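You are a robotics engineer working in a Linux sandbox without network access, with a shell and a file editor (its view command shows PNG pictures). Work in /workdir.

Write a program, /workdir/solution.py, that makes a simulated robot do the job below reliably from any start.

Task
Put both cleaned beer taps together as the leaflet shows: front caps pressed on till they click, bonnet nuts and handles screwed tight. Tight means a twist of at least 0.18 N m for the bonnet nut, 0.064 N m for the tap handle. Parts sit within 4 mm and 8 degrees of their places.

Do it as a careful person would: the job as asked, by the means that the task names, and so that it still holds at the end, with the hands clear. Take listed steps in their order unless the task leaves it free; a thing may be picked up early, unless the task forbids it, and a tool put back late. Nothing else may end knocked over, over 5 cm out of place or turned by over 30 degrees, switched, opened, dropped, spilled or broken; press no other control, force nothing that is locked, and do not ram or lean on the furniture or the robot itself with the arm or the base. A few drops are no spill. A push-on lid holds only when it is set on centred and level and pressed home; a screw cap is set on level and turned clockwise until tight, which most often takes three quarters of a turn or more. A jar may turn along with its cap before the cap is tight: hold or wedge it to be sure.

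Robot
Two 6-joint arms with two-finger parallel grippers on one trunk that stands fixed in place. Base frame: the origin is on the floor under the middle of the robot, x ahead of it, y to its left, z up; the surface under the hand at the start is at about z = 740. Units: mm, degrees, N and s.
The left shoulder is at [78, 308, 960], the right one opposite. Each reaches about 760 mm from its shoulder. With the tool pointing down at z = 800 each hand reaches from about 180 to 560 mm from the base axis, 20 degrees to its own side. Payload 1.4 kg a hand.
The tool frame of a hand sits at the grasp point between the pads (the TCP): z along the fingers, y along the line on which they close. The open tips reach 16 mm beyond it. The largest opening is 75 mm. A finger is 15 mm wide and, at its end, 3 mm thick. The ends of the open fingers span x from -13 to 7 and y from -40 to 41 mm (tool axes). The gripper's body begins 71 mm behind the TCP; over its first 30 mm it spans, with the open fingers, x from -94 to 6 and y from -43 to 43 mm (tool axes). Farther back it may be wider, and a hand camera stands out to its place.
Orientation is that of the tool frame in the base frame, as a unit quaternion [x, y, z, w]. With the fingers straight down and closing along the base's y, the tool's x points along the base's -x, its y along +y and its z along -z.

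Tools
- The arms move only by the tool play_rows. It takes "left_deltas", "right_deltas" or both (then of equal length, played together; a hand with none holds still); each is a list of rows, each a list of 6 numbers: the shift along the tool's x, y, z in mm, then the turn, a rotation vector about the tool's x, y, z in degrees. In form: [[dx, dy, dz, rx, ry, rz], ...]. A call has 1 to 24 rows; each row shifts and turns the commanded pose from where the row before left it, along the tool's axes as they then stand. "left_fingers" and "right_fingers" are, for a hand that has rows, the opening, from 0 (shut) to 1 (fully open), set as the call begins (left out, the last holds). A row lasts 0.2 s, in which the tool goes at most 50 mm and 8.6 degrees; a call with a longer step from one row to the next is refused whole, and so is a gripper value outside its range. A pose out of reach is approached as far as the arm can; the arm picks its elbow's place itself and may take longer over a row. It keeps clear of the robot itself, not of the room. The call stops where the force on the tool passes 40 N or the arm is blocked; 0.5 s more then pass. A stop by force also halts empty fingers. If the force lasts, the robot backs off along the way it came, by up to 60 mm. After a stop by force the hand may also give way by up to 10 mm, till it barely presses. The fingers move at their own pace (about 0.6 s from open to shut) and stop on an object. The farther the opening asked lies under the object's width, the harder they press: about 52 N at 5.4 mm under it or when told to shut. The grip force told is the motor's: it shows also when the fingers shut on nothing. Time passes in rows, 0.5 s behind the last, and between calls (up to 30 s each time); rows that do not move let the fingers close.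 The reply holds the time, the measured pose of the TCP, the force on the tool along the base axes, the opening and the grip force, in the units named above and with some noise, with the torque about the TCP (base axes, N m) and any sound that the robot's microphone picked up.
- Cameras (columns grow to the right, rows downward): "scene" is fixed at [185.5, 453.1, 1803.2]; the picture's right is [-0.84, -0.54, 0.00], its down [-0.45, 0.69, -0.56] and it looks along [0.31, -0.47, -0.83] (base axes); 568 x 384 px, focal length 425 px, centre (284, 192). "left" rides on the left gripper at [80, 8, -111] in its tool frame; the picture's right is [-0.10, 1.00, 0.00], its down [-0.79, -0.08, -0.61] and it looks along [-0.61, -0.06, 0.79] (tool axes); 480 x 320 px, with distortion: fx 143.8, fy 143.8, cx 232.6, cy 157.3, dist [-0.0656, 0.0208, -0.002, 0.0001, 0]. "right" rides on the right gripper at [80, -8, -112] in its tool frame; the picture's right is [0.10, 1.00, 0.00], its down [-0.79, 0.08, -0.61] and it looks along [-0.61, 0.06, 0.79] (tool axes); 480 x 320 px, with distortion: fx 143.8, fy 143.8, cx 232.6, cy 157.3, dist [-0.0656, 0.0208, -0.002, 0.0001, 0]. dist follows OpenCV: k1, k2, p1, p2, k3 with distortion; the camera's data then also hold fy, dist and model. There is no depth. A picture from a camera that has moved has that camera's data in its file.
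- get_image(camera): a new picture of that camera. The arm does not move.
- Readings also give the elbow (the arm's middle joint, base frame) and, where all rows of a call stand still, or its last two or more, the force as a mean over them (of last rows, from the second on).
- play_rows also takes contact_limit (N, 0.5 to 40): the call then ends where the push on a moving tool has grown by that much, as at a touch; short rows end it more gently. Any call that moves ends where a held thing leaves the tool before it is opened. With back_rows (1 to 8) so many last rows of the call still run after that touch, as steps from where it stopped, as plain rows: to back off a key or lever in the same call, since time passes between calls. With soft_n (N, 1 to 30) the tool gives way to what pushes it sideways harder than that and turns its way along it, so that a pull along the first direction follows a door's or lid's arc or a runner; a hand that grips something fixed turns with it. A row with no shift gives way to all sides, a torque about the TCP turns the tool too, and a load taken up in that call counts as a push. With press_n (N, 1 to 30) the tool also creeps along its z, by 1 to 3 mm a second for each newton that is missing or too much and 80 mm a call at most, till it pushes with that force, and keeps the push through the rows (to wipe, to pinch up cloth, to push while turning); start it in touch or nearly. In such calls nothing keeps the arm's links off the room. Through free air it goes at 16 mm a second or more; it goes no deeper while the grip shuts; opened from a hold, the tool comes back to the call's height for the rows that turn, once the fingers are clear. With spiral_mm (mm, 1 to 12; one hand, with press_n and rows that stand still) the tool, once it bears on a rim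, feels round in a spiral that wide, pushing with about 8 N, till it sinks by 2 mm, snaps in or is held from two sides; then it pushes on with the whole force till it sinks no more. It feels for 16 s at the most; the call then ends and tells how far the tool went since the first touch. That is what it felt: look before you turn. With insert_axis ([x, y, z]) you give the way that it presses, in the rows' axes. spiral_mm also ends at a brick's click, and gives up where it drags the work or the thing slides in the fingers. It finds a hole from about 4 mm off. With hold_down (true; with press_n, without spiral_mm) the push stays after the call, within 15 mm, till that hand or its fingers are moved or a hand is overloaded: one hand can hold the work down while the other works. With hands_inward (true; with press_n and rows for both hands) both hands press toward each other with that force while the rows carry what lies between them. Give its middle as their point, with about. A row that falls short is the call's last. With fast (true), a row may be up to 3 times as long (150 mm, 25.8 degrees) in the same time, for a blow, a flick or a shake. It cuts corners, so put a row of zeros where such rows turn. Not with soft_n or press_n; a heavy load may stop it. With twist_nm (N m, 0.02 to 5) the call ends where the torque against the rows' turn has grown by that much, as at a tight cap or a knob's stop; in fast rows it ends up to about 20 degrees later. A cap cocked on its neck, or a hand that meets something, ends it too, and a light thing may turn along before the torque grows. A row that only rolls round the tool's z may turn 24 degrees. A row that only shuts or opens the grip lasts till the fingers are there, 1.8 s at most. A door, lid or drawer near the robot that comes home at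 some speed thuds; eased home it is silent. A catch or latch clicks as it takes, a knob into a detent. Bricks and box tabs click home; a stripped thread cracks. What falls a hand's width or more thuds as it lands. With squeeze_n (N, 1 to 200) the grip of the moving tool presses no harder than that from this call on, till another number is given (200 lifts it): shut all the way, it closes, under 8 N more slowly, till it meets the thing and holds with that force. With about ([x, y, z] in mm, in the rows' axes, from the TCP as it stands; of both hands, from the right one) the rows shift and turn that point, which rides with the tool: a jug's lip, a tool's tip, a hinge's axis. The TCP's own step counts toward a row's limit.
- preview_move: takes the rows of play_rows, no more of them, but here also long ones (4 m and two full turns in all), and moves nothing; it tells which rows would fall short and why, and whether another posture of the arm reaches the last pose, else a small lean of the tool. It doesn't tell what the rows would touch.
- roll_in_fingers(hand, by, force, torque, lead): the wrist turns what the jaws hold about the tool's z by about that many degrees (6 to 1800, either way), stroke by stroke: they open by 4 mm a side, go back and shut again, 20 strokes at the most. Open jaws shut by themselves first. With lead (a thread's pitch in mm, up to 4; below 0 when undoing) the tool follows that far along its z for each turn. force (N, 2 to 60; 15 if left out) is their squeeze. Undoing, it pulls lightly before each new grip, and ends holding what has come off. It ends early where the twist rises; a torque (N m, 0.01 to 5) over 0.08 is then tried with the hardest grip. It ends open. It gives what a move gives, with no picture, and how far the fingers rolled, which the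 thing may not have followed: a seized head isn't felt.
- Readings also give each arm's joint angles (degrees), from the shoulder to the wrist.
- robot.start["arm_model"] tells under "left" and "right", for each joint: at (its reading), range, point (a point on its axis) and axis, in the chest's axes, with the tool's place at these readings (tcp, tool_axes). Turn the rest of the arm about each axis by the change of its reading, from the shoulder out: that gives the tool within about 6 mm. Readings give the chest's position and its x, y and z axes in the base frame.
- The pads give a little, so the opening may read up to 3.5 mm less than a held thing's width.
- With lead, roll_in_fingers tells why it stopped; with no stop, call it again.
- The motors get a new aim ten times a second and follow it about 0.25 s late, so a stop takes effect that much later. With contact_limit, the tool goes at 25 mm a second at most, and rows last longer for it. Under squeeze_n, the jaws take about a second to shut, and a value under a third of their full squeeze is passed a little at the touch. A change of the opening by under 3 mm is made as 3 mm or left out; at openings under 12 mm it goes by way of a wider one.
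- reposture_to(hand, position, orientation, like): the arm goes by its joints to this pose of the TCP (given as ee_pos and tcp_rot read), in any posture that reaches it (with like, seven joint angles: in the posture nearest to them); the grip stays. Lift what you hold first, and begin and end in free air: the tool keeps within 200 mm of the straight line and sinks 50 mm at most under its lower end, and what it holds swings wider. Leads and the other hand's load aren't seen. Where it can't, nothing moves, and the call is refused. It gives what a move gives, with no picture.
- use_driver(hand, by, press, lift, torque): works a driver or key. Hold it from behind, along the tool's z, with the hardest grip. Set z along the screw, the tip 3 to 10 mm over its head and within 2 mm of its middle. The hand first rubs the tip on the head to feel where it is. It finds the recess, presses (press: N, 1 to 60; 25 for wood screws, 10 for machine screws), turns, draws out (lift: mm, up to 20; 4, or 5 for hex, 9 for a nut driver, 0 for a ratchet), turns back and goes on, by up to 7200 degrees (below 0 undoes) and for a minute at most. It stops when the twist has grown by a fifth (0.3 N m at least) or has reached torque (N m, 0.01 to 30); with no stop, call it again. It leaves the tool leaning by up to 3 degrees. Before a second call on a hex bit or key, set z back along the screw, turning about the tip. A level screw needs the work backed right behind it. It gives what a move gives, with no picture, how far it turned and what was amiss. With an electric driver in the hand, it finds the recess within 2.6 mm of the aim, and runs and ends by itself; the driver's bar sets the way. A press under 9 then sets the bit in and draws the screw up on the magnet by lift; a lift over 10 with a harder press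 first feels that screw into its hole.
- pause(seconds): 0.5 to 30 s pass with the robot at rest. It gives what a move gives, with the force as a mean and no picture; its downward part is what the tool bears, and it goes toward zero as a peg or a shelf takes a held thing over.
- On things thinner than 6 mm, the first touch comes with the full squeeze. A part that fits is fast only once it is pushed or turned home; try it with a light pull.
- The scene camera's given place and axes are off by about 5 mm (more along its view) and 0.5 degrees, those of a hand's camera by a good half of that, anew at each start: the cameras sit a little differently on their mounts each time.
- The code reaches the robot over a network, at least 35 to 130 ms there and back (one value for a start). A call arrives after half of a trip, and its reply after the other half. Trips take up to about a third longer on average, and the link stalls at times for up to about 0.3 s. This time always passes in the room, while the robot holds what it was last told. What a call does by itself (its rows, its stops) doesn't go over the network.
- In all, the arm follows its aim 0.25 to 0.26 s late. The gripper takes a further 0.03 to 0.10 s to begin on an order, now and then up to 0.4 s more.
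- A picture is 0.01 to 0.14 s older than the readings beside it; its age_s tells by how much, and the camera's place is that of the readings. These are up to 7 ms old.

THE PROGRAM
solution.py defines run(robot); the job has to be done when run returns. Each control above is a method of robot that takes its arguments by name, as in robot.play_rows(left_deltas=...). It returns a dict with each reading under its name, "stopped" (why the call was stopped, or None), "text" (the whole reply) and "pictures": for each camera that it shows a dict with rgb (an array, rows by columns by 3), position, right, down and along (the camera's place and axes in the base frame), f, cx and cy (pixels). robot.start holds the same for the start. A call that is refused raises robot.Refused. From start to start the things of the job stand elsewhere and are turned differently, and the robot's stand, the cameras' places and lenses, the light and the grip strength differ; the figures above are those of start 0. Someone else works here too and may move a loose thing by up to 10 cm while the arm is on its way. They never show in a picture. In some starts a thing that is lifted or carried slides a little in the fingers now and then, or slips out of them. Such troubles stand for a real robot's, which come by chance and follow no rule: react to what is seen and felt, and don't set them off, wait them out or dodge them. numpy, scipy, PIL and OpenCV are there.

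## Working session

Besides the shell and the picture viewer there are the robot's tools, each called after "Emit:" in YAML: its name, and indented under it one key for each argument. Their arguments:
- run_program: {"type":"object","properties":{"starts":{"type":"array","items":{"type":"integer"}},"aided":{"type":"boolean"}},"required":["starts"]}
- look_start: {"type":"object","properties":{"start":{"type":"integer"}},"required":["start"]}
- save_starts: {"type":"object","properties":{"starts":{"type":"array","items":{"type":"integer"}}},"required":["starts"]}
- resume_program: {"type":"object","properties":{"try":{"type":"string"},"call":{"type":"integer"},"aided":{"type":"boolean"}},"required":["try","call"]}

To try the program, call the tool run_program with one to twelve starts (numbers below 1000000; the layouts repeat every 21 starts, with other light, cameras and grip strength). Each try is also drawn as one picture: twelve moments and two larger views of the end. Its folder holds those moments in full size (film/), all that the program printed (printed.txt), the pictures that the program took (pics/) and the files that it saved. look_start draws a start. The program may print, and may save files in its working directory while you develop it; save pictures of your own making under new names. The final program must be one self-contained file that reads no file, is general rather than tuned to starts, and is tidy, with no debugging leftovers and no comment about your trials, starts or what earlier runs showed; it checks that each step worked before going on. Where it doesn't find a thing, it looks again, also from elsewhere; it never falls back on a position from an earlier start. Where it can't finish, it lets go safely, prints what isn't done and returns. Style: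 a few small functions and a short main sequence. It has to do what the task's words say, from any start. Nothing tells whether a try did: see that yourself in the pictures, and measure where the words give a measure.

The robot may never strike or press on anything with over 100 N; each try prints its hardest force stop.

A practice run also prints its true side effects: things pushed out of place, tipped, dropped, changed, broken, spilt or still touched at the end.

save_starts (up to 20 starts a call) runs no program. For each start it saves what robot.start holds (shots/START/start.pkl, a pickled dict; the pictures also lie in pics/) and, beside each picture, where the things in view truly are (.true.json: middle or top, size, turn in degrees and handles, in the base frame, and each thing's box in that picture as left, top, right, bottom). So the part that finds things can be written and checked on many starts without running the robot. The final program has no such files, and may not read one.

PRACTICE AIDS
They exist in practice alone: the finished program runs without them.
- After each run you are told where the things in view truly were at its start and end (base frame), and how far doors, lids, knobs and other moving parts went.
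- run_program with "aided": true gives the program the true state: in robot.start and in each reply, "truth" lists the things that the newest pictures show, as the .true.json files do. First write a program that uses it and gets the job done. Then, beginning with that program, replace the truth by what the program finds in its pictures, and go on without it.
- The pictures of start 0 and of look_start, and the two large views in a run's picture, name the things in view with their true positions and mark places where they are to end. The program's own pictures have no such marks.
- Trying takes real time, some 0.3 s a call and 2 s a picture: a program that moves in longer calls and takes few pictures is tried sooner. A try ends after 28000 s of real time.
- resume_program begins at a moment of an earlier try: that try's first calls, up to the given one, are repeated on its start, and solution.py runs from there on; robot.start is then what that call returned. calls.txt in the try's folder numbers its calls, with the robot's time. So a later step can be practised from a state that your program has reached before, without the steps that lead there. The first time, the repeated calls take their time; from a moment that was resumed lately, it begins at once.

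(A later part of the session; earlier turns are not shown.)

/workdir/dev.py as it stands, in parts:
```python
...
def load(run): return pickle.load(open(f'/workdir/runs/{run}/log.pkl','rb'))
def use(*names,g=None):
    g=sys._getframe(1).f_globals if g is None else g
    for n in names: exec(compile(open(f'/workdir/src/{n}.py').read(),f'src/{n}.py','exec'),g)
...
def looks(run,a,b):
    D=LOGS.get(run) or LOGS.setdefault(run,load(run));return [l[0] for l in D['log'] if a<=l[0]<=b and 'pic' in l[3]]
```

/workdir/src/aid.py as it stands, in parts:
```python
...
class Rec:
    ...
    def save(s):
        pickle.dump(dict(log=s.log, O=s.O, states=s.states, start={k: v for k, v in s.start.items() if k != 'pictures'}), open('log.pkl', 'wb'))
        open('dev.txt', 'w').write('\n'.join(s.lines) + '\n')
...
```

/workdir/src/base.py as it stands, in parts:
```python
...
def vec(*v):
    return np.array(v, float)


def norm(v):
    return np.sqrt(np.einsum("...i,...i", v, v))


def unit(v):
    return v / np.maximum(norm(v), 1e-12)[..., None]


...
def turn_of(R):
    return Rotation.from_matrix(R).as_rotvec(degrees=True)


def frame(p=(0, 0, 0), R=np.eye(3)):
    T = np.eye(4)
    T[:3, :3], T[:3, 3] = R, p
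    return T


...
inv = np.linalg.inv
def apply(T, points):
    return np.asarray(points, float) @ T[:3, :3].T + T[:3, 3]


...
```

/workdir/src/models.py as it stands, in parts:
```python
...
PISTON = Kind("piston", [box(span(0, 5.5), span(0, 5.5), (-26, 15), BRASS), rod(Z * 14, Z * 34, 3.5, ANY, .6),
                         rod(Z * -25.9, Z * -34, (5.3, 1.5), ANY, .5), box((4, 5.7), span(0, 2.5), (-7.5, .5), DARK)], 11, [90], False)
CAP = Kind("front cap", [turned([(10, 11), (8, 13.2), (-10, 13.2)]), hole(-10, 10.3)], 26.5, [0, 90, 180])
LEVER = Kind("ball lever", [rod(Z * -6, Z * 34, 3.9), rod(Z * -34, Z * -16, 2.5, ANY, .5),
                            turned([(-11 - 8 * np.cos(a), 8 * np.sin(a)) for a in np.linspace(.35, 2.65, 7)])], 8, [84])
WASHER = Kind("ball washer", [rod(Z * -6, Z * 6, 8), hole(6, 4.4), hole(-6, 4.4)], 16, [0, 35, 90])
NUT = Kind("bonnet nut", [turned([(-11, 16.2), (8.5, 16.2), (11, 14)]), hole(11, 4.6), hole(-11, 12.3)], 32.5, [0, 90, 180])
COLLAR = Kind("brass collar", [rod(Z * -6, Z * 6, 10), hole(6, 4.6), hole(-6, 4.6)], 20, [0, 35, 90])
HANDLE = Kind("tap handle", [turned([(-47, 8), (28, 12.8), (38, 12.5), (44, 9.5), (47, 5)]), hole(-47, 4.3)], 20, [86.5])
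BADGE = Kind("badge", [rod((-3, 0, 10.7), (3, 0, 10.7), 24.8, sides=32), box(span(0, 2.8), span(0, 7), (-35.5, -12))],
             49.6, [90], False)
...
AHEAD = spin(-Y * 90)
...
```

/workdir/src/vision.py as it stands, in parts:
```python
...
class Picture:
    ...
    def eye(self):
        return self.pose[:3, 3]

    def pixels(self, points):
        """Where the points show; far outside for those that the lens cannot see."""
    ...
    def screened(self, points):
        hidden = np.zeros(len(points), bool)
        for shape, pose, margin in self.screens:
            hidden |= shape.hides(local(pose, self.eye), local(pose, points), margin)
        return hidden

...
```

```bash
cd /workdir && export OMP_NUM_THREADS=1 OPENBLAS_NUM_THREADS=1
cat > t63.py <<'EOF'
"""piston tries: face pose at aim / after 24 rows / at the end"""
from dev import *
use('base','vision','models','arm','move','find')
import glob,re
def f(v,n=1): return ' '.join(f'{x:5.{n}f}' for x in v)
def told(r,s): return frame(r[s+'_ee_pos'],Rotation.from_quat(r[s+'_tcp_rot']).as_matrix())
for d in sorted(glob.glob(f'runs/{sys.argv[1]}_*')):
    run=d[5:];D=load(run);L=D['log'];last={};pic=None
    for i,(n,name,kw,r) in enumerate(L):
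        if 'pic' in r:
            side,cam,tl,w,sup,parts=r['pic'];at=[T for a,T,x in parts if x and a=='piston']
            pic=(side,tl,at[0],told(last,side)) if at and w<12 and w>5 else None
        else:
            last=r
            rows=kw.get(pic[0]+'_deltas',[]) if pic else []
            if len(rows)==24 and pic[2][2,3]>90 and pic[2][0,3]>-66 and len(L[i+1][2].get(pic[0]+'_deltas',[])) in (12,13,14):
                side,tl,P,T0=pic;o=[]
                prev=[x for x in L[:i] if x[1]!='get_image'][-1][3]
                for rr in (prev,r,L[i+1][3]):
                    Q=tl@inv(T0)@told(rr,side)@inv(tl)@P;y=np.sign(Q[1,3])*58
                    c=apply(Q,-Z*26)-(-29,y,100.5);a=turn_of(Q[:3,:3]@AHEAD[:3,:3].T)
                    o.append(f(c)+' r'+f(a))
                if len(sys.argv)<3 or run[-3:] in sys.argv: print(run[-3:],side[0],'L' if y>0 else 'R','OK' if c[0]>6 else '--',' | '.join(o))
EOF
python3 t63.py 030
```

```text
106 l L --  -5.3  -0.6   2.4 r -0.0  -9.9  -0.0 |   0.2  -0.7  -4.0 r  1.0  -6.4  -0.9 |   2.9  -0.8  -6.3 r  1.3   2.1  -0.9
106 l L OK  -4.9   0.1   3.0 r  0.3 -10.1   0.1 |   6.2   0.9  -2.2 r  0.7  -7.3  -0.4 |  15.1   0.2  -4.6 r  0.9   0.3   0.0
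106 r R --  -4.8  -0.2   2.4 r -0.2  -9.9  -0.4 |   2.4  -0.2  -0.0 r -0.8  -6.9   0.9 |   2.8   0.6  -2.9 r -0.5   1.9   1.3
106 r R OK  -4.9  -0.6   3.8 r  0.5  -9.4   0.3 |   6.6  -1.0  -0.7 r -0.3  -7.1   0.1 |  12.8  -0.9  -1.1 r  0.2   0.2   0.1
108 l L --  -4.3   0.1   2.5 r -0.2  -9.6  -0.2 |   0.2  -0.7  -2.5 r  0.7  -6.3  -1.0 |   1.4  -0.4  -2.8 r  0.7   2.3  -1.1
108 l L OK  -5.2  -0.0   3.7 r -0.4  -9.8  -0.4 |   6.4   1.2  -0.2 r  0.7  -7.1  -0.4 |  13.7   0.5  -0.7 r  0.3   0.0   0.1
108 r R OK  -4.8   0.3   2.6 r -0.0  -9.8   0.0 |   7.0  -0.1  -0.2 r -0.5  -7.3  -0.0 |  10.9   0.7   0.1 r -0.4   0.3  -0.0
109 l L --  -4.4  -0.2   2.9 r -0.4  -9.8  -0.6 |   0.6  -0.5  -2.3 r  0.7  -6.5  -0.8 |   0.9   0.2  -1.7 r  0.0   2.3  -1.2
109 l L OK  -4.8  -0.1   3.6 r -0.3  -9.7  -0.3 |   7.4   1.3   0.0 r  0.1  -7.2  -0.3 |  11.9   0.9   0.9 r -0.7   0.2  -0.3
109 r R --  -4.5   0.1   1.9 r -0.6  -9.9  -0.4 |  -0.1   1.3  -1.3 r -0.5  -6.6   0.9 |  -0.5   0.6  -0.3 r -0.6   1.9   1.1
109 r R --  -3.7   0.2   2.8 r -0.4 -10.0  -0.4 |   1.4  -0.8   0.6 r -1.1  -6.8   0.2 |  -0.4  -0.2  -0.7 r -0.6   2.3   1.0
109 r R --  -4.8   0.6   0.5 r  0.1  -9.9  -0.4 |   0.0   0.4  -2.1 r -1.1  -6.9   0.7 |  -0.2  -0.1  -0.2 r -0.6   1.9   1.1
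109 r R OK  -3.8  -0.9   2.0 r -0.1  -9.9  -0.3 |   1.0  -0.8  -0.4 r -0.9  -6.8   0.3 |  11.2  -0.7   1.7 r  0.4   0.3  -0.1
111 l L --  -4.8  -0.7   2.4 r -0.4  -9.8  -0.3 |   0.3   0.4  -3.6 r  1.1  -6.2  -0.5 |   2.6   0.2  -4.1 r  1.5   2.2  -0.5
111 l L --  -4.9   0.3   2.9 r -0.3  -9.5  -0.5 |   0.6   0.8  -1.5 r  1.0  -6.7  -0.6 |   2.3  -0.0  -4.8 r  1.2   2.1  -0.7
111 l L --  -5.5  -0.4   0.2 r -0.5  -9.2  -0.5 |   0.1   0.3  -3.7 r  0.9  -6.5  -0.7 |   2.5   0.4  -4.5 r  1.4   2.1  -0.8
111 l L --  -4.9  -1.2   2.3 r -0.1  -9.8   0.1 |   0.5  -0.1  -4.0 r  0.9  -6.5  -0.6 |   3.1  -0.2  -4.7 r  1.4   2.2  -0.6
111 l L OK  -4.8   1.4   2.3 r  0.4  -9.6   0.2 |   6.5   1.6  -1.6 r -0.1  -7.4   0.1 |  14.7   0.6  -2.4 r  0.1  -0.1   0.3
111 r R OK  -4.5   0.3   2.4 r  0.0 -10.2   0.0 |   6.3  -1.3   1.0 r -0.3  -7.7   0.1 |   8.8  -1.2   1.0 r -0.1   0.5   0.3
111 r R OK  -5.1   0.3   3.4 r -0.3 -10.1  -0.2 |   6.2  -1.0   0.6 r  0.1  -8.0   0.1 |   9.2  -1.5   1.9 r  0.3   0.1   0.3
111 r R --  -2.9  -0.4   0.1 r -0.1 -10.1  -0.2 |  -0.5  -1.3  -2.4 r -0.9  -6.5   0.6 |  -0.6  -1.5  -1.0 r -0.5   2.1   1.4
111 r R --  -4.7  -1.4   2.3 r  0.4  -9.4   0.3 |   0.1   0.0  -0.9 r -0.9  -6.3   0.9 |   0.1  -0.1   0.2 r -0.9   2.3   1.4
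111 r R --  -4.2   1.4   2.3 r  0.0  -9.9   0.0 |  -0.4   2.5  -1.6 r -0.9  -6.4   1.1 |  -0.5   1.8  -0.3 r -0.6   2.2   1.7
111 r R OK  -5.6  -0.5   3.0 r -0.2  -9.5   0.1 |   5.8  -0.0   0.3 r -0.2  -7.4   0.4 |   8.9  -0.4   1.1 r -0.1   0.5   0.5
111 r R --  -2.7  -0.0  -1.1 r -0.6 -10.3  -0.6 |  -0.6  -0.5  -3.1 r -0.7  -6.6   0.7 |  -0.4  -1.2  -1.9 r -0.7   2.1   1.1
111 r R OK  -3.1   0.1   1.5 r  0.0  -9.9  -0.2 |   5.5  -0.6  -0.0 r  0.1  -7.4  -0.0 |  10.7  -0.3   1.1 r  0.4   0.3   0.3
112 l L --  -5.0  -0.4   2.4 r -0.3  -9.5  -0.1 |   1.8  -1.1  -2.3 r  0.8  -6.4  -0.7 |   2.8  -0.9  -2.3 r  1.7   2.0  -0.7
112 l L --  -4.3  -0.5   3.8 r  0.4 -10.1  -0.3 |   1.8  -1.2  -1.9 r  0.9  -6.8  -0.7 |   3.2  -0.9  -2.7 r  1.7   1.5  -0.8
112 l L --  -4.7  -0.4   0.8 r  0.1  -9.7  -0.0 |   1.8  -1.6  -2.9 r  0.8  -6.7  -1.0 |   3.2  -1.3  -2.8 r  1.7   1.6  -1.0
112 l L --  -3.4  -1.2   2.0 r  0.3 -10.1   0.1 |   1.8  -1.4  -2.9 r  0.9  -6.3  -0.7 |   3.0  -1.3  -2.5 r  1.7   1.9  -0.8
112 l L --  -4.6   0.9   2.1 r -0.2  -9.3  -0.6 |   1.6  -0.7  -2.9 r  0.8  -6.9  -0.5 |   3.3  -0.6  -3.2 r  1.5   1.5  -0.5
112 l L --  -6.1  -0.3   4.2 r  0.4  -9.9  -0.0 |   2.1  -0.5  -0.2 r  0.8  -6.7  -0.7 |   2.5  -1.0  -3.4 r  1.7   2.0  -0.8
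112 l L --  -4.8  -0.5  -0.8 r -0.4  -9.4  -0.4 |   1.6  -1.4  -3.2 r  0.8  -6.9  -0.7 |   3.0  -1.4  -3.0 r  1.9   1.6  -1.0
112 r L OK  -4.9   0.4   2.2 r  0.5  -9.7   0.3 |   1.4  -0.8   0.6 r -1.2  -6.7   0.5 |  12.7  -0.1   2.3 r -0.1  -0.1  -0.2
112 r R --  -4.9  -0.4   2.5 r -0.2  -9.7  -0.4 |  -0.3   1.8  -1.9 r -0.6  -6.1   0.7 |  -0.2   1.2  -0.4 r -0.5   2.7   1.0
112 r R OK  -6.2   1.0   3.5 r -0.2  -9.9  -0.2 |   5.7  -0.4   0.2 r  0.0  -7.3  -0.1 |  12.6  -0.2   1.2 r  0.1  -0.1  -0.3
113 l L --  -4.8   0.4   1.7 r -0.4  -9.3  -0.3 |   1.1  -0.7  -2.7 r  0.7  -6.5  -0.5 |   2.4  -0.6  -3.4 r  1.2   1.8  -0.6
113 l L OK  -4.6   0.3   3.2 r -0.0  -9.5  -0.1 |   7.0   0.9  -0.3 r  0.6  -7.7   0.3 |  12.2  -0.4  -1.2 r  0.3   0.0   0.2
113 r R --  -4.9   0.2   2.4 r  0.5  -9.5   0.4 |   1.4   0.5  -2.6 r -1.0  -6.6   1.1 |   4.2   0.2  -4.6 r -1.3   2.0   0.6
113 r R --  -5.3   0.5   3.7 r  0.7  -9.4   0.3 |   0.9   0.9  -3.2 r -1.0  -5.9   1.1 |   3.3   1.1  -5.0 r -1.2   2.4   0.7
113 r R --  -4.6   0.0   1.1 r  0.2  -9.5   0.2 |   1.2   0.4  -3.1 r -0.6  -6.3   1.1 |   3.5   0.6  -4.4 r -1.3   2.1   0.6
113 r R OK  -4.8  -1.7   2.0 r  0.3  -9.6   0.2 |   2.0  -0.5  -1.2 r -0.9  -6.8   1.0 |  15.8   0.6  -2.9 r -0.5   0.0  -0.3
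114 l L --  -3.7   0.5   2.6 r -0.2 -10.2  -0.2 |   0.0   2.2  -2.9 r  1.0  -6.5  -0.5 |  -0.7   2.5  -1.2 r  1.2   2.1  -0.5
114 l L --  -4.5   0.6   2.9 r  0.0  -9.0  -0.2 |   1.4   0.8  -0.0 r  0.9  -6.4  -0.4 |  -0.2   0.9  -0.5 r  0.9   2.4  -0.5
114 l L --  -4.5  -0.7   0.6 r  0.2 -10.8  -0.0 |  -0.7   0.5  -2.8 r  0.7  -6.4  -0.7 |  -1.4   1.2  -0.9 r  0.9   2.0  -0.6
114 l L --  -4.6  -0.5   2.3 r  0.6  -9.2   0.4 |  -0.0  -1.0  -2.0 r  0.8  -6.0   0.0 |  -1.1  -0.1  -0.1 r  1.1   2.8   0.1
114 l L --  -3.6   1.4   1.8 r -0.0  -9.0  -0.2 |  -0.2   0.1  -3.1 r  1.0  -6.1  -1.0 |  -0.9   0.7  -0.8 r  1.3   2.4  -0.4
114 l L --  -5.9  -0.3   3.1 r  0.1  -9.3  -0.7 |   0.5  -0.4   0.3 r  1.1  -6.4  -0.6 |  -1.1  -0.3  -1.1 r  0.9   2.1  -0.7
114 l L --  -4.5  -0.2  -0.7 r  0.1  -9.9  -0.2 |  -0.3   0.0  -3.0 r  1.0  -6.6  -0.6 |  -1.1   0.8  -0.5 r  1.2   2.3  -0.4
114 l L --  -5.2   0.6   2.8 r  0.4  -9.9   0.2 |   1.1   0.6  -1.8 r  0.5  -6.2   0.8 |   0.0   1.4  -0.0 r  0.9   2.5   0.6
114 l L --  -4.8  -0.3   3.5 r  0.1 -10.0  -0.1 |   1.0  -1.3  -0.6 r  0.8  -6.6  -0.9 |   0.2   0.0  -0.2 r  0.9   1.8  -1.0
114 l L --  -4.8  -0.6   0.7 r  0.2  -9.5   0.5 |   0.9  -0.1  -2.0 r  0.3  -6.2   0.5 |   0.1   0.7  -0.2 r  0.8   2.4   0.3
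114 l L --  -4.2  -1.0   1.9 r  0.2  -9.7   0.1 |   0.9  -0.4  -2.0 r  0.6  -6.5   0.4 |  -0.1   0.7  -0.4 r  0.5   2.4   0.1
114 l L --  -3.3   0.4   1.9 r  0.1 -10.3   0.3 |   1.1  -0.0  -1.9 r  0.4  -6.8  -0.5 |   0.2   0.7  -0.3 r  0.8   2.0  -0.6
114 l L --  -6.0   0.2   3.3 r -0.3  -9.8  -0.3 |   1.3   0.1  -1.3 r  0.9  -6.9  -0.3 |   0.4   1.1  -0.2 r  1.1   1.6  -0.5
114 l L --  -3.6   0.6  -0.7 r -0.0 -10.8   0.2 |   1.0   0.8  -2.4 r  1.1  -6.8  -0.5 |   0.3   1.6  -0.5 r  0.7   1.8  -0.7
114 l L --  -3.5   0.4   1.6 r  0.4 -10.1   0.1 |   2.9  -0.5  -1.1 r  0.4  -7.4  -0.4 |   1.9   0.6  -0.3 r  0.6   1.3  -0.3
114 l L --  -4.6  -0.4   3.3 r  0.0  -9.6  -0.1 |   2.1  -1.3  -1.5 r  0.7  -6.7  -0.4 |   1.6  -0.3  -0.9 r  0.5   1.8  -0.4
114 l L --  -3.8   0.3  -0.1 r -0.4  -9.4  -0.5 |   2.8   0.9  -2.8 r  0.4  -6.9  -0.1 |   2.2   1.6  -1.0 r  0.6   1.7  -0.3
114 l L --  -4.0  -0.4   1.4 r  0.6  -9.8   0.3 |   2.9   0.4  -2.4 r  1.0  -6.5  -0.4 |   1.9   1.1  -0.8 r  0.6   1.8  -0.1
114 l L --  -4.8   0.4   2.6 r  0.4 -10.3  -0.1 |   1.7  -1.4  -1.8 r -0.0  -7.0  -0.7 |   0.9  -0.3  -0.7 r  0.7   1.8  -0.7
114 l L --  -4.9   0.4   4.4 r -0.3  -9.5  -0.5 |   2.0   1.6  -2.0 r  1.0  -6.8  -0.2 |   1.7   2.1  -1.6 r  1.0   1.7  -0.3
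114 l L --  -2.3  -0.4  -0.8 r  0.3 -10.0  -0.1 |   1.7   0.1  -3.1 r  0.6  -7.0  -0.0 |   1.0   0.6  -1.7 r  0.5   2.0  -0.4
114 r L OK  -4.5  -0.1   1.9 r  0.4 -10.0   0.2 |   5.9  -0.8   0.5 r -0.0  -7.6   0.3 |  12.2   0.3   1.8 r  0.5  -0.0   0.4
116 l L OK  -3.8  -0.6   2.3 r  0.2 -10.2  -0.5 |   1.2  -0.1  -1.7 r  1.2  -7.1  -0.9 |  13.4  -0.0  -2.1 r  0.1   0.1  -0.3
116 r R OK  -4.9  -0.2   2.8 r  0.3  -9.5   0.4 |   5.8  -1.0  -0.2 r -0.1  -7.0   0.4 |  13.4  -0.8  -0.0 r -0.2   0.2  -0.8
117 l L --  -4.7  -0.5   2.5 r -0.1  -9.8  -0.1 |  -1.2   0.0  -4.1 r  1.0  -6.2  -1.3 |   1.8  -0.4  -5.5 r  1.3   2.0  -1.6
117 l L --  -6.1  -0.1   3.0 r  0.1  -9.6  -0.7 |  -0.1  -0.0  -0.8 r  1.1  -6.6  -1.3 |   1.7  -1.0  -4.9 r  1.2   2.3  -1.9
117 l L OK  -4.7  -0.6   1.1 r -0.5  -9.4  -0.5 |   5.2   0.4  -1.9 r  0.8  -6.9  -0.6 |  14.1  -0.2  -3.5 r  0.3   0.3  -0.6
117 r R OK  -3.1   0.0   1.5 r -0.1 -10.0  -0.1 |   5.1  -2.4   0.7 r -0.1  -7.0  -0.2 |  12.0  -2.8   1.7 r  1.0   0.4  -0.2
120 l L --  -4.6   1.0   2.2 r -0.4  -9.5  -0.3 |   0.9   0.3  -3.4 r  0.9  -6.3  -0.4 |   2.6   0.5  -4.3 r  0.7   2.1  -0.4
120 l L --  -5.4  -0.0   3.7 r -0.5  -9.3  -0.5 |   0.6  -0.0  -2.8 r  0.8  -6.2  -0.6 |   2.2   0.2  -3.5 r  1.0   2.1  -0.7
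120 l L --  -4.8  -0.5   1.2 r -0.1  -9.9  -0.3 |   0.5   0.3  -4.4 r  1.0  -6.4  -0.5 |   2.4   0.4  -4.4 r  0.8   2.1  -0.7
120 l L --  -4.7  -0.6   2.5 r -0.2  -9.6   0.1 |   0.8   0.2  -4.2 r  1.1  -6.2  -0.4 |   2.4   0.3  -4.3 r  0.8   2.4  -0.7
120 l L OK  -4.1   0.4   2.4 r  0.1  -9.7  -0.7 |   6.3   1.0  -1.2 r  0.2  -7.3  -0.3 |  12.8   0.2  -1.7 r  0.1   0.3  -0.1
120 r R --  -4.8  -0.3   2.8 r -0.1  -9.5  -0.1 |  -0.1  -1.5  -3.9 r -1.2  -6.1  -0.0 |   2.0  -0.9  -4.3 r -1.2   2.4   0.1
120 r R OK  -5.2   0.4   3.6 r  0.5  -9.5  -0.0 |   1.5  -0.7  -1.2 r -1.1  -6.7   0.3 |  14.1   0.2  -2.3 r  0.0  -0.0   0.0
123 l L --  -4.9   0.3   2.3 r -0.2  -9.9   0.2 |   0.6  -0.8  -1.7 r  0.6  -6.2  -0.7 |   1.2  -0.1  -1.6 r  0.9   2.4  -0.9
123 l L OK  -4.5   0.1   3.2 r -0.2  -9.8  -0.3 |   7.0   1.7  -0.0 r  0.4  -7.4  -0.1 |  13.0   0.8   0.7 r -0.2   0.2  -0.1
123 r R --  -2.8   0.3   2.5 r -0.1  -9.8  -0.1 |   0.2  -0.9  -3.9 r -1.3  -6.1   0.3 |   2.0  -1.1  -3.7 r -1.4   2.3   0.1
123 r R --  -4.5   0.6   3.1 r  0.1  -9.9  -0.2 |   1.3  -0.2  -0.2 r -1.1  -6.7   0.7 |   2.0  -0.1  -2.9 r -1.3   2.0   0.5
123 r R OK  -3.0  -0.6   0.3 r -0.0 -10.6  -0.4 |   6.0  -1.5  -0.6 r -1.0  -7.5  -0.0 |  12.9  -0.3  -1.1 r -0.3  -0.2  -0.7
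124 l L --  -4.0   0.4   1.6 r  0.0 -10.0   0.3 |   1.2  -0.8  -2.1 r  0.8  -6.6  -0.7 |   0.7  -0.0  -0.7 r  1.0   2.4  -1.3
124 l L OK  -4.9  -0.4   3.5 r -0.1  -9.3  -0.1 |   2.8   0.4  -0.2 r  0.9  -6.6  -0.5 |  11.8   0.2   1.2 r  0.0   0.7  -0.2
124 r R OK  -4.8   0.3   2.0 r -0.3  -9.6   0.1 |   6.0  -0.9   0.4 r -0.4  -7.4   0.3 |  12.9  -0.8   1.0 r  0.2   0.2   0.4
```

```bash
cd /workdir && grep -E "OFF|SLID|TROUBLE|picked|NOT IN" runs/030_start123/dev.txt | grep -B1 -A40 OFF | awk '/OFF/{c++; if(c%5!=1) next} {print}' | cut -c1-130 | head -20; echo; grep -E "OFF|SLID|TROUBLE|picked|NOT IN|#" runs/030_start111/dev.txt | awk '/OFF/{c++; if(c>2&&c%8!=1) next} /picked/{c=0} {print}' | cut -c1-130 | grep -B2 -A1 -E "OFF|TROUBLE"| head -50; for s in 106 112 117 124; do grep -B1 -E "OFF|SLID" runs/030_start$s/dev.txt | cut -c1-110 | grep -v aim | head -9; done
```

```text
429 728s   picked [94.8 214.7 5.6] T[94 214 36]y-159t0 Gerr [-0.8 0.0 0.7 -0.1 -0.3 0.0]
439 740s    OFF [1.6 -0.8 -2.6] tilt 1 0.71
466 782s   picked [12.1 360.4 57.8] T[12 359 87]y-90t0 Gerr [-0.5 -0.0 0.7 0.0 1.3 -0.1]
643 1069s   picked [-131.0 -240.1 28.5] T[-129 -240 57]y-90t0 Gerr [-0.7 0.0 0.1 0.6 0.2 -0.2]
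719 1188s   picked [-129.2 -333.8 24.5] T[-127 -333 54]y-75t90 Gerr [-1.0 -0.0 0.3 -0.6 -0.2 0.2]
752 1238s   picked [-61.2 -240.7 48.1] T[-59 -240 78]y-90t1 Gerr [-0.5 0.0 0.7 0.1 -0.5 -0.1]
793 1312s   picked [-190.8 68.7 5.2] T[-192 68 37]y176t0 Gerr [-0.3 -0.1 0.1 0.1 0.2 -0.1]
808 1336s    OFF [3.7 -0.8 -4.0] tilt 0 0.74
829 1365s    OFF [3.6 -0.1 -3.8] tilt -1 0.77
850 1402s    OFF [3.0 -0.7 -3.5] tilt -1 0.74
872 1440s    OFF [2.8 -0.3 -4.6] tilt -0 0.77
879 1454s   NOT IN [5.4 4.9 37.7]
888 1471s TROUBLE the ball washer does not go on 0.61 [0.2 0.4 1.7]
915 1521s   picked [-161.4 -2.7 6.1] T[-162 -2 36]y164t0 Gerr [0.8 -0.0 -0.6 0.0 0.7 0.1]
917 1524s    OFF [2.3 -0.5 -2.2] tilt -1 0.70
953 1584s   picked [-40.5 -298.5 22.2] T[-40 -298 49]y-32t0 Gerr [0.0 -0.0 0.7 0.3 -0.6 0.1]
1112 1828s   picked [-81.0 -105.1 6.3] T[-80 -104 35]y-3t1 Gerr [-0.2 0.0 -0.4 0.5 0.0 -0.1]
1145 1875s   picked [10.6 -240.9 58.4] T[11 -241 85]y-90t1 Gerr [0.4 -0.0 0.5 -0.1 -0.1 0.0]
1341 2179s   picked [12.5 259.9 47.9] T[13 260 78]y-90t0 Gerr [-0.2 -1.9 1.3 0.6 -0.1 -0.1]
1369 2226s   picked [12.4 -340.1 47.8] T[13 -341 78]y-90t0 Gerr [-0.4 1.9 1.0 -0.6 -0.5 0.1]

235 374s   picked [-37.9 422.3 5.9] T[-35 421 37]y-21t0 Gerr [-0.5 0.0 -0.7 -0.5 0.5 0.1]
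265 418s   picked [-156.8 -2.9 6.4] T[-157 -4 39]y-71t1 Gerr [-1.2 0.0 1.7 0.3 -0.6 -0.0]
267 422s    OFF [2.7 -0.6 -3.5] tilt -1 0.61
270 424s    OFF [2.7 -0.7 -2.8] tilt -0 0.61
298 466s    OFF [2.3 0.1 -2.9] tilt -1 0.60
335 522s    OFF [2.4 -0.7 -2.3] tilt -0 0.61
365 566s #5 put_on left bonnet nut
--
573 862s #8 put_on left tap handle
595 893s   picked [28.0 302.7 19.2] T[24 302 47]y102t86 Gerr [-0.2 -0.7 0.9 1.3 1.4 -0.2]
602 924s    OFF [1.7 -0.0 -4.2] tilt 2 0.48
605 927s    OFF [0.8 0.5 -3.9] tilt 2 0.51
618 955s TROUBLE the tap handle does not sit at its place 0.07 [-0.1 0.0 -6.2]
688 1076s   picked [-132.2 -67.4 12.6] T[-133 -68 38]y-41t88 Gerr [0.3 0.0 4.6 -1.0 1.0 0.3]
691 1083s    OFF [-0.0 -0.8 3.3] tilt -2 0.67
694 1086s    OFF [-0.2 -0.5 3.4] tilt -1 0.66
708 1107s #9 screw left tap handle
882 1357s #10 put_on right piston
896 1378s   picked [-131.1 -239.5 28.6] T[-129 -239 59]y-87t1 Gerr [-1.3 -0.0 -0.0 0.1 -0.8 0.1]
947 1455s    OFF [0.1 -0.3 1.4] tilt 5 0.42
1022 1562s   NOT IN [-23.0 -1.1 -2.3]
1025 1568s    OFF [0.5 0.4 1.2] tilt 9 0.53
1031 1577s TROUBLE the piston does not go on 0.55 [0.0 -0.1 -0.1]
1057 1622s   picked [-158.9 1.8 6.0] T[-160 2 34]y-47t5 Gerr [-0.2 -0.5 0.5 0.7 -0.5 0.0]
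--
1326 2055s #15 put_on right bonnet nut
1344 2082s   picked [-85.8 -355.1 22.1] T[-82 -355 51]y-119t0 Gerr [-0.4 -0.0 0.3 0.1 -0.6 0.0]
1347 2087s    OFF [-1.9 -0.3 2.9] tilt 0 0.61
1350 2090s    OFF [-1.8 -0.3 4.0] tilt 0 0.60
1385 2144s    OFF [-1.7 0.3 3.8] tilt 1 0.62
1422 2200s    OFF [-1.8 0.2 3.7] tilt 0 0.60
1468 2275s   NOT IN [9.2 3.8 24.0]
1471 2285s    OFF [-1.3 0.3 4.1] tilt -0 0.60
1477 2293s TROUBLE the bonnet nut does not go on 0.49 [0.0 -0.4 -1.1]
1501 2338s   picked [-157.9 3.6 13.1] T[-156 5 42]y-65t0 Gerr [0.4 0.0 0.7 -0.0 -0.3 0.0]
--
1662 2572s   picked [65.3 -289.9 6.0] T[63 -290 35]y155t0 Gerr [0.5 0.0 -0.4 -0.1 -0.2 0.1]
1689 2608s #18 put_on right tap handle
1708 2632s TROUBLE stopped in row 7 (right hand): the held thing left the tool; the commanded pose is now the measured one 0.64 [0
1766 2732s   picked [14.8 -261.0 21.6] T[13 -262 49]y-21t87 Gerr [0.7 0.0 -0.4 -0.2 0.1 -0.2]
--
1979 3064s #21 put_on right badge
1991 3083s   picked [12.9 -340.2 47.4] T[14 -340 79]y-90t0 Gerr [-0.5 3.7 0.3 -0.2 -0.6 -0.1]
1993 3087s    OFF [2.0 -2.4 -0.0] tilt 1 0.45
1996 3090s    OFF [1.3 -2.7 0.5] tilt 1 0.47
1102 1783s   picked [-12.5 -127.5 8.2] T[-18 -125 39]y-105t24 Gerr [-0.4 -0.0 1.2 0.9 0.1 0.1]
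1104 1788s    OFF [3.0 -0.2 -3.9] tilt -2 0.70
1107 1790s    OFF [2.5 -0.2 -2.7] tilt -3 0.64
1109 1792s    OFF [2.5 -0.8 -3.4] tilt -2 0.61
226 369s   picked [-207.5 125.9 6.9] T[-200 124 35]y-83t0 Gerr [0.3 0.1 -0.5 -1.2 -2.2 -0.3]
228 372s    OFF [-3.4 -1.2 5.0] tilt 2 0.34
231 375s    OFF [-2.9 -1.2 4.6] tilt 1 0.35
240 385s    OFF [-3.0 -1.3 4.7] tilt 1 0.32
245 391s    OFF [-2.6 -0.6 5.2] tilt 1 0.35
--
648 1042s   picked [23.9 350.9 19.8] T[21 348 49]y123t87 Gerr [3.6 0.1 -1.6 -0.5 -0.7 0.4]
651 1052s    OFF [2.8 -0.5 -4.3] tilt 2 0.41
653 1055s    OFF [2.3 -1.3 -5.1] tilt 1 0.40
59 120s    out from [-55.6 58.7 99.1]
74 137s    OFF [-1.1 0.5 2.9] tilt 1 0.41
83 147s    OFF [-1.3 0.8 2.9] tilt 1 0.39
--
147 261s   picked [-118.4 268.5 24.7] T[-115 268 55]y-80t90 Gerr [-0.3 0.2 -0.2 -0.3 -0.2 0.0]
149 264s    OFF [-1.0 -0.3 3.0] tilt -2 0.44
57 115s   picked [-27.5 11.1 7.5] T[-27 7 41]y-91t91 Gerr [-1.3 0.1 2.2 -2.1 2.3 0.2]
63 130s    OFF [-0.5 0.3 -2.8] tilt 6 0.70
--
291 473s   picked [-51.6 287.9 22.6] T[-49 288 51]y-116t0 Gerr [-0.3 -0.0 -0.1 0.0 -0.3 0.2]
293 477s    OFF [-0.9 -0.3 3.0] tilt -2 0.59
--
305 499s    out from [11.0 53.8 157.7]
308 503s    OFF [-1.0 -0.1 2.9] tilt -2 0.64
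319 514s    OFF [-0.8 -0.0 3.0] tilt -2 0.64
```

```bash
cd /workdir && export OMP_NUM_THREADS=1 OPENBLAS_NUM_THREADS=1
sed -n 1,200p dev.py | grep -A14 "^def pic(" ; cat > t64.py <<'EOF'
"""along-ray error of the part: after inspection, at the pick, and in the hand"""
from dev import *
use('base','vision','models','arm','move','find')
import glob
KINDS = {'valve piston': PISTON, 'front cap': CAP, 'ball lever': LEVER, 'ball washer': WASHER, 'bonnet nut': NUT, 'brass collar': COLLAR, 'tap handle': HANDLE, 'beer badge': BADGE, 'water badge': BADGE}
K={k.name:k for k in KINDS.values()}
def picks(run):
    D=load(run);O=D['O'];seq=[];out=[]
    for n,name,kw,r in D['log']:
        if 'pic' in r:
            side,cam,tl,w,sup,parts=r['pic'];at=[(K[a],T) for a,T,x in parts if x]
            if len(at)!=1: continue
            k,T=at[0];t=[t for t in r.get('truth',[]) if KINDS.get(t['name']) is k]
            t=min(t,key=lambda t:norm(t['centre']-O-T[:3,3]))['centre']-O if t else None
            seq.append(dict(n=n,k=k,T=T,t=t,cam=cam,tl=tl,w=w,sup=sup,parts=parts))
    for i in range(3,len(seq)-1):
        a,b,c=seq[i-1:i+2]
        if a['k'] is b['k'] is c['k'] and a['w']>b['w']+5 and norm(a['tl'][:3,3]-b['tl'][:3,3])<3 and b['t'] is not None and c['t'] is not None and a['t'] is not None and abs(c['w']-b['w'])<2 and norm(c['T'][:3,3]-b['T'][:3,3])>20:
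            out.append((seq[i-3:i],b,c))
    return out
if __name__=='__main__':
  R=collections.defaultdict(list)
  for d in sorted(glob.glob(f'runs/{sys.argv[1]}_*')):
    for pre,b,c in picks(d[5:]):
        ray=unit(b['T'][:3,3]-b['cam'][:3,3]);ray2=unit(c['T'][:3,3]-c['cam'][:3,3])
        e=((pre[2]['t']-pre[0]['T'][:3,3])@ray,(pre[2]['t']-b['T'][:3,3])@ray,(b['t']-b['T'][:3,3])@ray,(c['t']-c['T'][:3,3])@ray2)
        R[b['k'].name].append(e)
        if abs(e[3])>3.3: print(d[-3:],b['n'],b['k'].name,np.round(e,1),b['T'][:3,3].round(),[round(p['sup'],2) for p in pre])
  for k,v in R.items(): v=np.array(v);print(k,len(v),v.mean(0).round(1),v.std(0).round(1),'hand-pick',(v[:,3]-v[:,2]).mean().round(1),(v[:,3]-v[:,2]).std().round(1))
EOF
python3 t64.py 030
```

```text
def pic(run,n):
    """picture of call n of a new-style run, placed as it was"""
    g=sys._getframe(1).f_globals;D=LOGS.get(run) or LOGS.setdefault(run,load(run))
    e=[l for l in D['log'] if l[0]<=n and 'pic' in l[3]][-1];name,pose,tl,w,sup,parts=e[3]['pic'];n0=D['log'][0][0]-1
    F=sorted(glob.glob(f'/workdir/runs/{run}/pics/*.png'),key=lambda f:int(f.split('/')[-1].split('_')[0]));G=[l[0] for l in D['log'] if l[1]=='get_image']
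    f=F[G.index(e[0])-len(G)];assert name in f.split('/')[-1],(f,name);s=json.load(open(f[:-3]+'json'));s['rgb']=cv2.imread(f)[...,::-1]
    p=g['Picture'](s);p.pose=pose;p.tool=tl;p.width=w;p.n=e[0];p.truth=e[3].get('truth');K={k.name:k for k in g.values() if type(k).__name__=='Kind'}
    p.parts=[(K[a],T,at) for a,T,at in parts];p.at=[(k,T) for k,T,at in p.parts if at]
    p.screens=[(g['gripper'](round(w)),tl,1),(g['STATION'],np.eye(4),-1)]+[(k.shape,T,0) for k,T,at in p.parts if not at]
    return p
LOGS={}
def looks(run,a,b):
    D=LOGS.get(run) or LOGS.setdefault(run,load(run));return [l[0] for l in D['log'] if a<=l[0]<=b and 'pic' in l[3]]
ball lever 7 [-0.3  0.9  0.9  0.5] [0.9 1.1 1.1 1. ] hand-pick -0.4 0.4
bonnet nut 3 [0.7 1.9 1.9 1.8] [0.1 0.7 0.7 0.8] hand-pick -0.1 0.1
front cap 2 [0.4 0.9 0.8 0.1] [0.  0.2 0.1 0.7] hand-pick -0.7 0.7
ball washer 5 [-0.3 -1.  -0.7 -0.9] [0.4 0.6 0.7 1.1] hand-pick -0.2 0.9
tap handle 6 [ 0.6 -0.8 -1.  -1.3] [0.8 1.3 1.5 1.1] hand-pick -0.3 0.8
piston 3 [-0.6  0.3  0.1 -1.2] [0.5 0.7 0.7 1.1] hand-pick -1.3 0.6
badge 1 [-0.  -1.1 -1.2 -1.9] [0. 0. 0. 0.] hand-pick -0.8 0.0
brass collar 2 [0.4 0.1 0.2 0.4] [0.3 0.1 0.2 0.1] hand-pick 0.2 0.2
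```

```bash
cd /workdir && export OMP_NUM_THREADS=1 OPENBLAS_NUM_THREADS=1
sed -i "s/b\['tl'\]\[:3,3\])<3/b['tl'][:3,3])<9/" t64.py; python3 t64.py 030
```

```text
106 1101 brass collar [-0.2 -4.6 -4.6 -5.5] [ -12. -128.    8.] [np.float64(0.55), np.float64(0.56), np.float64(0.58)]
111 593 tap handle [ 0.7 -3.5 -3.3 -3.6] [ 28. 303.  19.] [np.float64(0.66), np.float64(0.68), np.float64(0.67)]
111 686 tap handle [1.2 1.4 1.2 3.4] [-132.  -67.   13.] [np.float64(0.7), np.float64(0.69), np.float64(0.67)]
112 224 piston [3.5 4.8 5.8 6. ] [-208.  126.    7.] [np.float64(0.55), np.float64(0.56), np.float64(0.55)]
112 646 tap handle [ 0.4 -1.5 -4.5 -3.8] [ 24. 351.  20.] [np.float64(0.71), np.float64(0.74), np.float64(0.72)]
123 791 ball washer [-1.9 -4.4 -4.4 -4.8] [-191.   69.    5.] [np.float64(0.71), np.float64(0.73), np.float64(0.68)]
piston 28 [0.3 1.2 1.  0.5] [0.9 1.  1.2 1.4] hand-pick -0.6 0.6
front cap 25 [0.2 0.7 0.6 0.2] [0.5 0.8 0.7 1. ] hand-pick -0.4 0.7
ball lever 23 [0.  0.8 0.9 0.5] [0.7 0.8 0.8 0.9] hand-pick -0.4 0.4
ball washer 27 [-25.9 -26.5 -26.4  -1.1] [130.5 130.3 130.3   1.4] hand-pick 25.3 130.7
bonnet nut 23 [0.4 1.8 1.9 1.8] [0.4 0.6 0.7 0.7] hand-pick -0.1 0.6
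brass collar 21 [-0.1 -1.1 -1.1 -1. ] [0.8 1.1 1.1 1.2] hand-pick 0.0 0.6
tap handle 23 [ 0.5 -0.4 -0.8 -0.7] [0.6 1.3 1.5 1.7] hand-pick 0.1 0.9
badge 18 [ 0.1 -0.5 -0.7 -1.1] [0.2 0.5 0.5 0.7] hand-pick -0.3 0.5
```

```bash
cd /workdir && sed -n '/#8 put_on/,/#9 screw/p' runs/030_start111/dev.txt | cut -c1-150 | grep -v survey; echo; grep -vE "aim|out from|twist" runs/030_start114/dev.txt | sed -n '18,36p' | cut -c1-150;  grep -vE "aim|out from|twist" runs/030_start114/dev.txt | sed -n '/#10 /,+6p' | cut -c1-150; echo; head -22 runs/030_start108/dev.txt | cut -c1-150; echo; head -6 runs/030_start109/dev.txt | cut -c1-500; grep -A8 "#17" runs/030_start109/dev.txt | cut -c1-150
```

```text
573 862s #8 put_on left tap handle
580 875s   inspect tap handle sure [24.6 303.2 21.5] [-1.00 -0.00 0.07] 0.61 T[25 303 21]y104t86
580 875s   plan 10.7 left w20 y-20p27r-10
592 890s   grasp 18.2 [47.2 303.2 23.8]
595 893s   picked [28.0 302.7 19.2] T[24 302 47]y102t86 Gerr [-0.2 -0.7 0.9 1.3 1.4 -0.2]
602 924s    OFF [1.7 -0.0 -4.2] tilt 2 0.48
605 927s    OFF [0.8 0.5 -3.9] tilt 2 0.51
605 927s   aim [-0.0 -0.0 -1.5 0.1 1.1 -0.2] 0.51 [-5.7 52.3 212.7] T[-8 50 215]y12t9 y38p66r1F
607 935s   in [-0.1 -1.3 2.6]
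610 940s    ! play_rows None heard: thud, thud
618 955s TROUBLE the tap handle does not sit at its place 0.07 [-0.1 0.0 -6.2]
657 1033s   inspect tap handle sure [-131.9 -68.2 12.4] [0.73 0.68 0.05] 0.59 T[-132 -69 11]y-36t87
657 1033s   plan 7.8 left w20 y-129p27r-4F
667 1053s    ! play_rows None the left forearm leant on something, up to 5 N
669 1055s    ! play_rows None the left forearm leant on something, up to 4 N
671 1058s    ! play_rows None the left forearm leant on something, up to 6 N
675 1062s    ! play_rows None the left forearm leant on something, up to 5 N
677 1064s    ! play_rows None the left forearm leant on something, up to 8 N
679 1066s    ! play_rows None the left forearm leant on something, up to 4 N
680 1067s    ! play_rows None the left forearm leant on something, up to 4 N
682 1069s    ! play_rows None the left forearm leant on something, up to 5 N
684 1072s    ! play_rows None the left forearm leant on something, up to 4 N
685 1073s   grasp 20.1 [-145.4 -80.3 15.3]
688 1076s   picked [-132.2 -67.4 12.6] T[-133 -68 38]y-41t88 Gerr [0.3 0.0 4.6 -1.0 1.0 0.3]
691 1083s    OFF [-0.0 -0.8 3.3] tilt -2 0.67
694 1086s    OFF [-0.2 -0.5 3.4] tilt -1 0.66
698 1090s    OFF [-0.1 0.1 3.1] tilt -1 0.67
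700 1091s   aim [-0.6 -0.4 -0.0 -0.1 0.9 0.4] 0.65 [-7.1 62.4 214.1] T[-6 60 213]y-44t6 y-31p68r-1
702 1100s   in [-1.9 1.5 0.5]
708 1107s   check T[0 57 205]y-45t0 0.56 [-0.1 -0.9 0.4]
708 1107s #9 screw left tap handle

325 520s   NOT IN [-21.6 0.6 -1.9]
335 534s   put down y-47p40r-1 [-160 -60 6] [-0.7 0.7 0.0]
335 534s TROUBLE the piston does not go on 0.31 [0.2 0.1 0.2]
345 554s   inspect piston sure [-158.5 -62.7 6.6] [-0.69 0.72 -0.03] 0.58 T[-160 -62 5]y-136t0
345 554s   plan 6.1 left w11 y-44p42r2
353 570s TROUBLE the piston is not where it was 0.25 [-0.1 0.0 -0.1]
388 631s survey badge[12 260 48]0.65 badge[12 -340 48]0.69 handle[13 -240 57]0.71 piston[-130 -240 28]0.59 lever[-60 -240 48]0.52 lever[-60 359 47]0.3
394 662s   inspect piston sure [-158.9 -62.8 6.9] [-0.71 0.71 0.01] 0.59 T[-160 -62 5]y-136t0
394 662s   plan 6.2 left w11 y-42p40r3
407 684s   grasp 9.7 [-165.4 -55.3 12.9]
409 686s   picked [-158.1 -61.4 6.5] T[-159 -63 35]y-132t6 Gerr [0.9 0.2 1.1 -0.2 -0.4 0.0]
432 719s    OFF [2.0 -1.5 -1.9] tilt 0 0.39
483 803s    OFF [1.7 -1.4 -2.2] tilt 0 0.47
505 841s   NOT IN [-20.1 0.4 -2.2]
514 855s   put down y-45p39r-0 [-160 -60 6] [-0.7 0.7 0.0]
514 855s TROUBLE the piston does not go on 0.36 [-0.3 -0.6 0.6]
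524 874s   inspect piston GONE [-160.0 -60.0 5.5] [-0.71 0.71 0.00] 0.59 T[-160 -139 5]y-128t0
558 946s survey badge[12 260 48]0.66 handle[12 -240 58]0.67 badge[12 -340 48]0.67 piston[-129 -240 28]0.60 lever[-60 -240 47]0.47 lever[-61 359 48]0.4
564 971s   inspect piston sure [-158.8 -137.5 5.2] [-0.79 0.61 0.01] 0.54 T[-160 -139 5]y-128t0
1159 1898s #10 put_on right piston
1166 1909s   inspect piston sure [-158.5 -137.7 5.0] [-0.79 0.61 -0.01] 0.53 T[-160 -139 5]y-128t0
1166 1909s   plan inf None
1166 1909s TROUBLE no way to take the piston 0.53 [0.1 0.1 -0.1]
1174 1922s   inspect piston sure [-158.5 -137.5 4.9] [-0.79 0.61 -0.01] 0.52 T[-160 -139 5]y-128t0
1174 1922s   plan inf None
1174 1922s TROUBLE no way to take the piston 0.52 [-0.1 -0.0 -0.0]

34 54s survey badge[12 260 48]0.67 handle[12 -240 58]0.65 badge[12 -340 47]0.63 piston[-133 360 29]0.59 piston[-129 -239 27]0.52 lever[-59 -240 46]0.4
34 54s cramped ball washer[35 85 12]
34 54s   inspect ball washer sure [34.9 85.2 11.7] [0.00 0.01 1.00] 0.49 T[-89 -62 6]y-149t0
40 91s TROUBLE the ball washer is not where it was 0.00 [0.0 0.0 0.0]
81 179s survey handle[12 -240 58]0.64 badge[12 260 48]0.66 badge[14 -340 47]0.58 piston[-129 -240 28]0.54 piston[-133 360 28]0.58 lever[-60 -240 48]0.
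81 179s cramped ball washer[34 85 12]
81 179s   inspect ball washer sure [34.5 85.4 12.0] [0.00 0.01 1.00] 0.53 T[34 85 12]y96t0
87 212s TROUBLE the ball washer is not where it was 0.00 [0.0 0.0 0.0]
129 304s survey badge[12 260 48]0.68 piston[-133 361 28]0.59 handle[12 -240 57]0.61 piston[-129 -240 28]0.54 badge[13 -340 47]0.54 lever[-60 360 47]0.
129 304s cramped ball washer[35 85 12]
129 304s   inspect ball washer sure [34.8 85.2 11.7] [0.00 -0.00 1.00] 0.53 T[34 85 12]y96t0
135 338s TROUBLE the ball washer is not where it was 0.00 [0.0 0.0 0.0]
176 433s survey handle[12 -239 57]0.66 badge[12 260 48]0.64 piston[-133 360 28]0.62 piston[-129 -240 28]0.53 lever[-60 360 48]0.49 badge[13 -339 47]0.
176 433s cramped ball washer[34 86 12]
176 433s   inspect ball washer sure [34.1 86.2 12.4] [-0.01 -0.00 1.00] 0.46 T[34 85 12]y96t0
179 456s TROUBLE the ball washer is not where it was 0.15 [0.1 -0.0 0.0]
220 546s survey badge[12 260 48]0.68 piston[-133 360 28]0.58 handle[12 -240 58]0.64 badge[13 -340 48]0.60 piston[-130 -239 28]0.51 lever[-59 360 47]0.
220 546s cramped ball washer[34 85 12]
220 546s   inspect ball washer sure [34.4 85.4 12.0] [0.00 0.00 1.00] 0.48 T[34 85 12]y96t0
227 577s TROUBLE the ball washer is not where it was 0.00 [0.0 0.0 0.0]
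265 654s survey badge[12 260 48]0.69 handle[12 -240 58]0.64 badge[12 -340 49]0.61 piston[-129 -238 27]0.58 piston[-133 360 28]0.58 lever[-61 360 47]0.
265 654s cramped ball washer[34 85 12] brass collar[66 -380 10]

34 56s survey badge[12 260 48]0.69 piston[-130 360 28]0.61 piston[-130 -240 29]0.57 lever[-60 -240 47]0.62 badge[12 -340 47]0.67 lever[-60 360 47]0.49 handle[-7 -278 23]0.65 handle[-70 282 23]0.56 nut[-30 -368 22]0.61 nut[-123 251 22]0.53 washer[66 -171 6]0.69 collar[108 -279 6]0.69 cap[-152 -331 19]0.60 washer[-160 302 16]0.62 cap[-123 301 28]0.49
34 56s #0 put_on left piston
34 56s   plan 4.3 left w11 y3p39r3
47 98s   grasp 9.9 [-140.0 360.3 28.8]
49 100s   picked [-130.7 360.3 28.1] T[-129 361 58]y-89t1 Gerr [0.9 0.0 -0.1 0.3 -0.7 -0.1]
61 115s   aim [-0.6 0.4 0.8 -0.4 0.2 -0.4] 0.37 [-58.7 58.6 99.0] T[-59 58 98]y-90t10 y-0p49r-0
1041 1669s #17 put_on right brass collar
1074 1731s survey badge[12 260 48]0.70 badge[12 -340 48]0.68 handle[-6 -278 22]0.67 collar[139 29 7]0.53
1074 1731s   inspect brass collar sure [139.4 28.9 7.4] [-0.19 -0.26 0.95] 0.53 T[139 28 6]y-4t0
1074 1731s   plan inf None
1074 1731s TROUBLE no way to take the brass collar 0.57 [1.0 -0.2 -0.6]
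1076 1744s   inspect brass collar sure [139.4 28.9 7.4] [-0.19 -0.26 0.95] 0.53 T[139 28 6]y-4t0
1076 1744s   plan inf None
1076 1744s TROUBLE no way to take the brass collar 0.57 [1.0 -0.2 -0.6]
1078 1749s   inspect brass collar sure [139.4 28.9 7.4] [-0.19 -0.26 0.95] 0.53 T[139 28 6]y-4t0
```

```bash
cd /workdir && export OMP_NUM_THREADS=1 OPENBLAS_NUM_THREADS=1
grep -c leant runs/030*/dev.txt | grep -v ":0"; grep -h "   ! " runs/030*/dev.txt | cut -d' ' -f6- | sed 's/[0-9]\+/N/g' | cut -c1-90 | sort | uniq -c | sort -rn | head
cat > t65.py <<'EOF'
from dev import *
use('base','vision','models','arm','move','find')
from PIL import Image
D=load('030_start111')
for n,name,kw,r in D['log']:
    if n in (665,666,667,669,677,684,688,689): print(n,name,r.get('left_joint angles'),r.get('left_elbow'),r.get('right_ee_pos'))
print([r['left_joint angles'] for n,name,kw,r in D['log'] if n==3],D['start']['arm_model']['left']['range'])
ims=[pic('030_start111',676).rgb]+[pic('030_start108',n).rgb for n in (40,179)]
P=[pic('030_start109',n) for n in looks('030_start109',1,34)]
for p in P:
    pt=vec(139,28,6);uv=p.pixels(pt);print(p.n,p.eye.round(),uv.round(),p.screened(pt[None])[0],end=';')
ims+=[p.rgb for p in P if p.eye[0]>-60][:3]
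while len(ims)<6: ims.append(ims[0]*0)
Image.fromarray(np.uint8(np.vstack([np.hstack(ims[:3]),np.hstack(ims[3:])]))).save('pics/a.png')
EOF
python3 t65.py
```

```text
runs/030_start109/dev.txt:1
runs/030_start111/dev.txt:9
     25 ! play_rows None heard: snap
     10 ! play_rows None the left forearm leant on something, up to N N
      3 ! play_rows stopped in row N (right hand): the held thing left the tool; the commanded pos
      1 ! reposture_to None heard: pop
      1 ! play_rows None heard: thud, thud
      1 ! play_rows None heard: pop
665 get_image None None None
666 reposture_to [35.6, 67.0, 0.0, 52.6, 56.3, 61.7, 79.4] [273.9, 147.0, 1063.2] [265.9, -502.8, 999.6]
667 play_rows [35.5, 67.8, 0.0, 55.5, 52.3, 61.7, 79.9] [275.1, 145.9, 1060.0] [266.0, -502.9, 999.7]
669 play_rows [35.5, 67.9, 0.0, 55.7, 52.0, 61.6, 80.3] [275.0, 146.9, 1060.0] [266.0, -502.9, 999.7]
677 play_rows [35.4, 67.9, 0.0, 56.0, 50.6, 62.0, 79.0] [276.0, 147.2, 1059.0] [266.2, -503.0, 999.8]
684 play_rows [35.4, 67.3, 0.0, 57.2, 50.5, 62.6, 79.6] [275.1, 146.9, 1062.1] [266.3, -503.1, 999.9]
688 play_rows [35.4, 64.8, 0.0, 55.4, 54.9, 62.6, 79.6] [271.1, 149.9, 1072.0] [266.3, -503.2, 999.9]
689 play_rows [23.4, 5.9, 0.0, 125.1, -22.6, 83.3, 0.7] [103.0, 281.0, 1223.1] [266.4, -503.3, 1000.0]
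[[-24.3, -11.3, 0.0, 120.7, 43.4, 78.5, -22.1]] [[-148.0, 173.0], [-88.0, 118.0], [0.0, 0.0], [2.0, 175.0], [-88.0, 88.0], [2.0, 178.0], [-118.0, 118.0]]
6 [-364.  404.  277.] [141. 143.] True;8 [-235.  377.  244.] [  6. 136.] True;10 [-74. 376. 231.] [-68.  69.] False;12 [-170.  281.  185.] [113. 161.] True;14 [-61. 222. 231.] [170. 132.] True;16 [-13. 321. 153.] [229. 102.] False;18 [-220.  153.  249.] [266. 178.] False;22 [-364. -400.  279.] [339. 147.] False;24 [-247. -401.  245.] [389. 180.] False;26 [ -79. -399.  229.] [475. 114.] True;28 [-198. -323.  166.] [316. 164.] False;30 [ -54. -243.  229.] [300. 145.] True;32 [  22. -340.  154.] [233. 111.] False;34 [-210. -162.  250.] [197. 181.] True;
```

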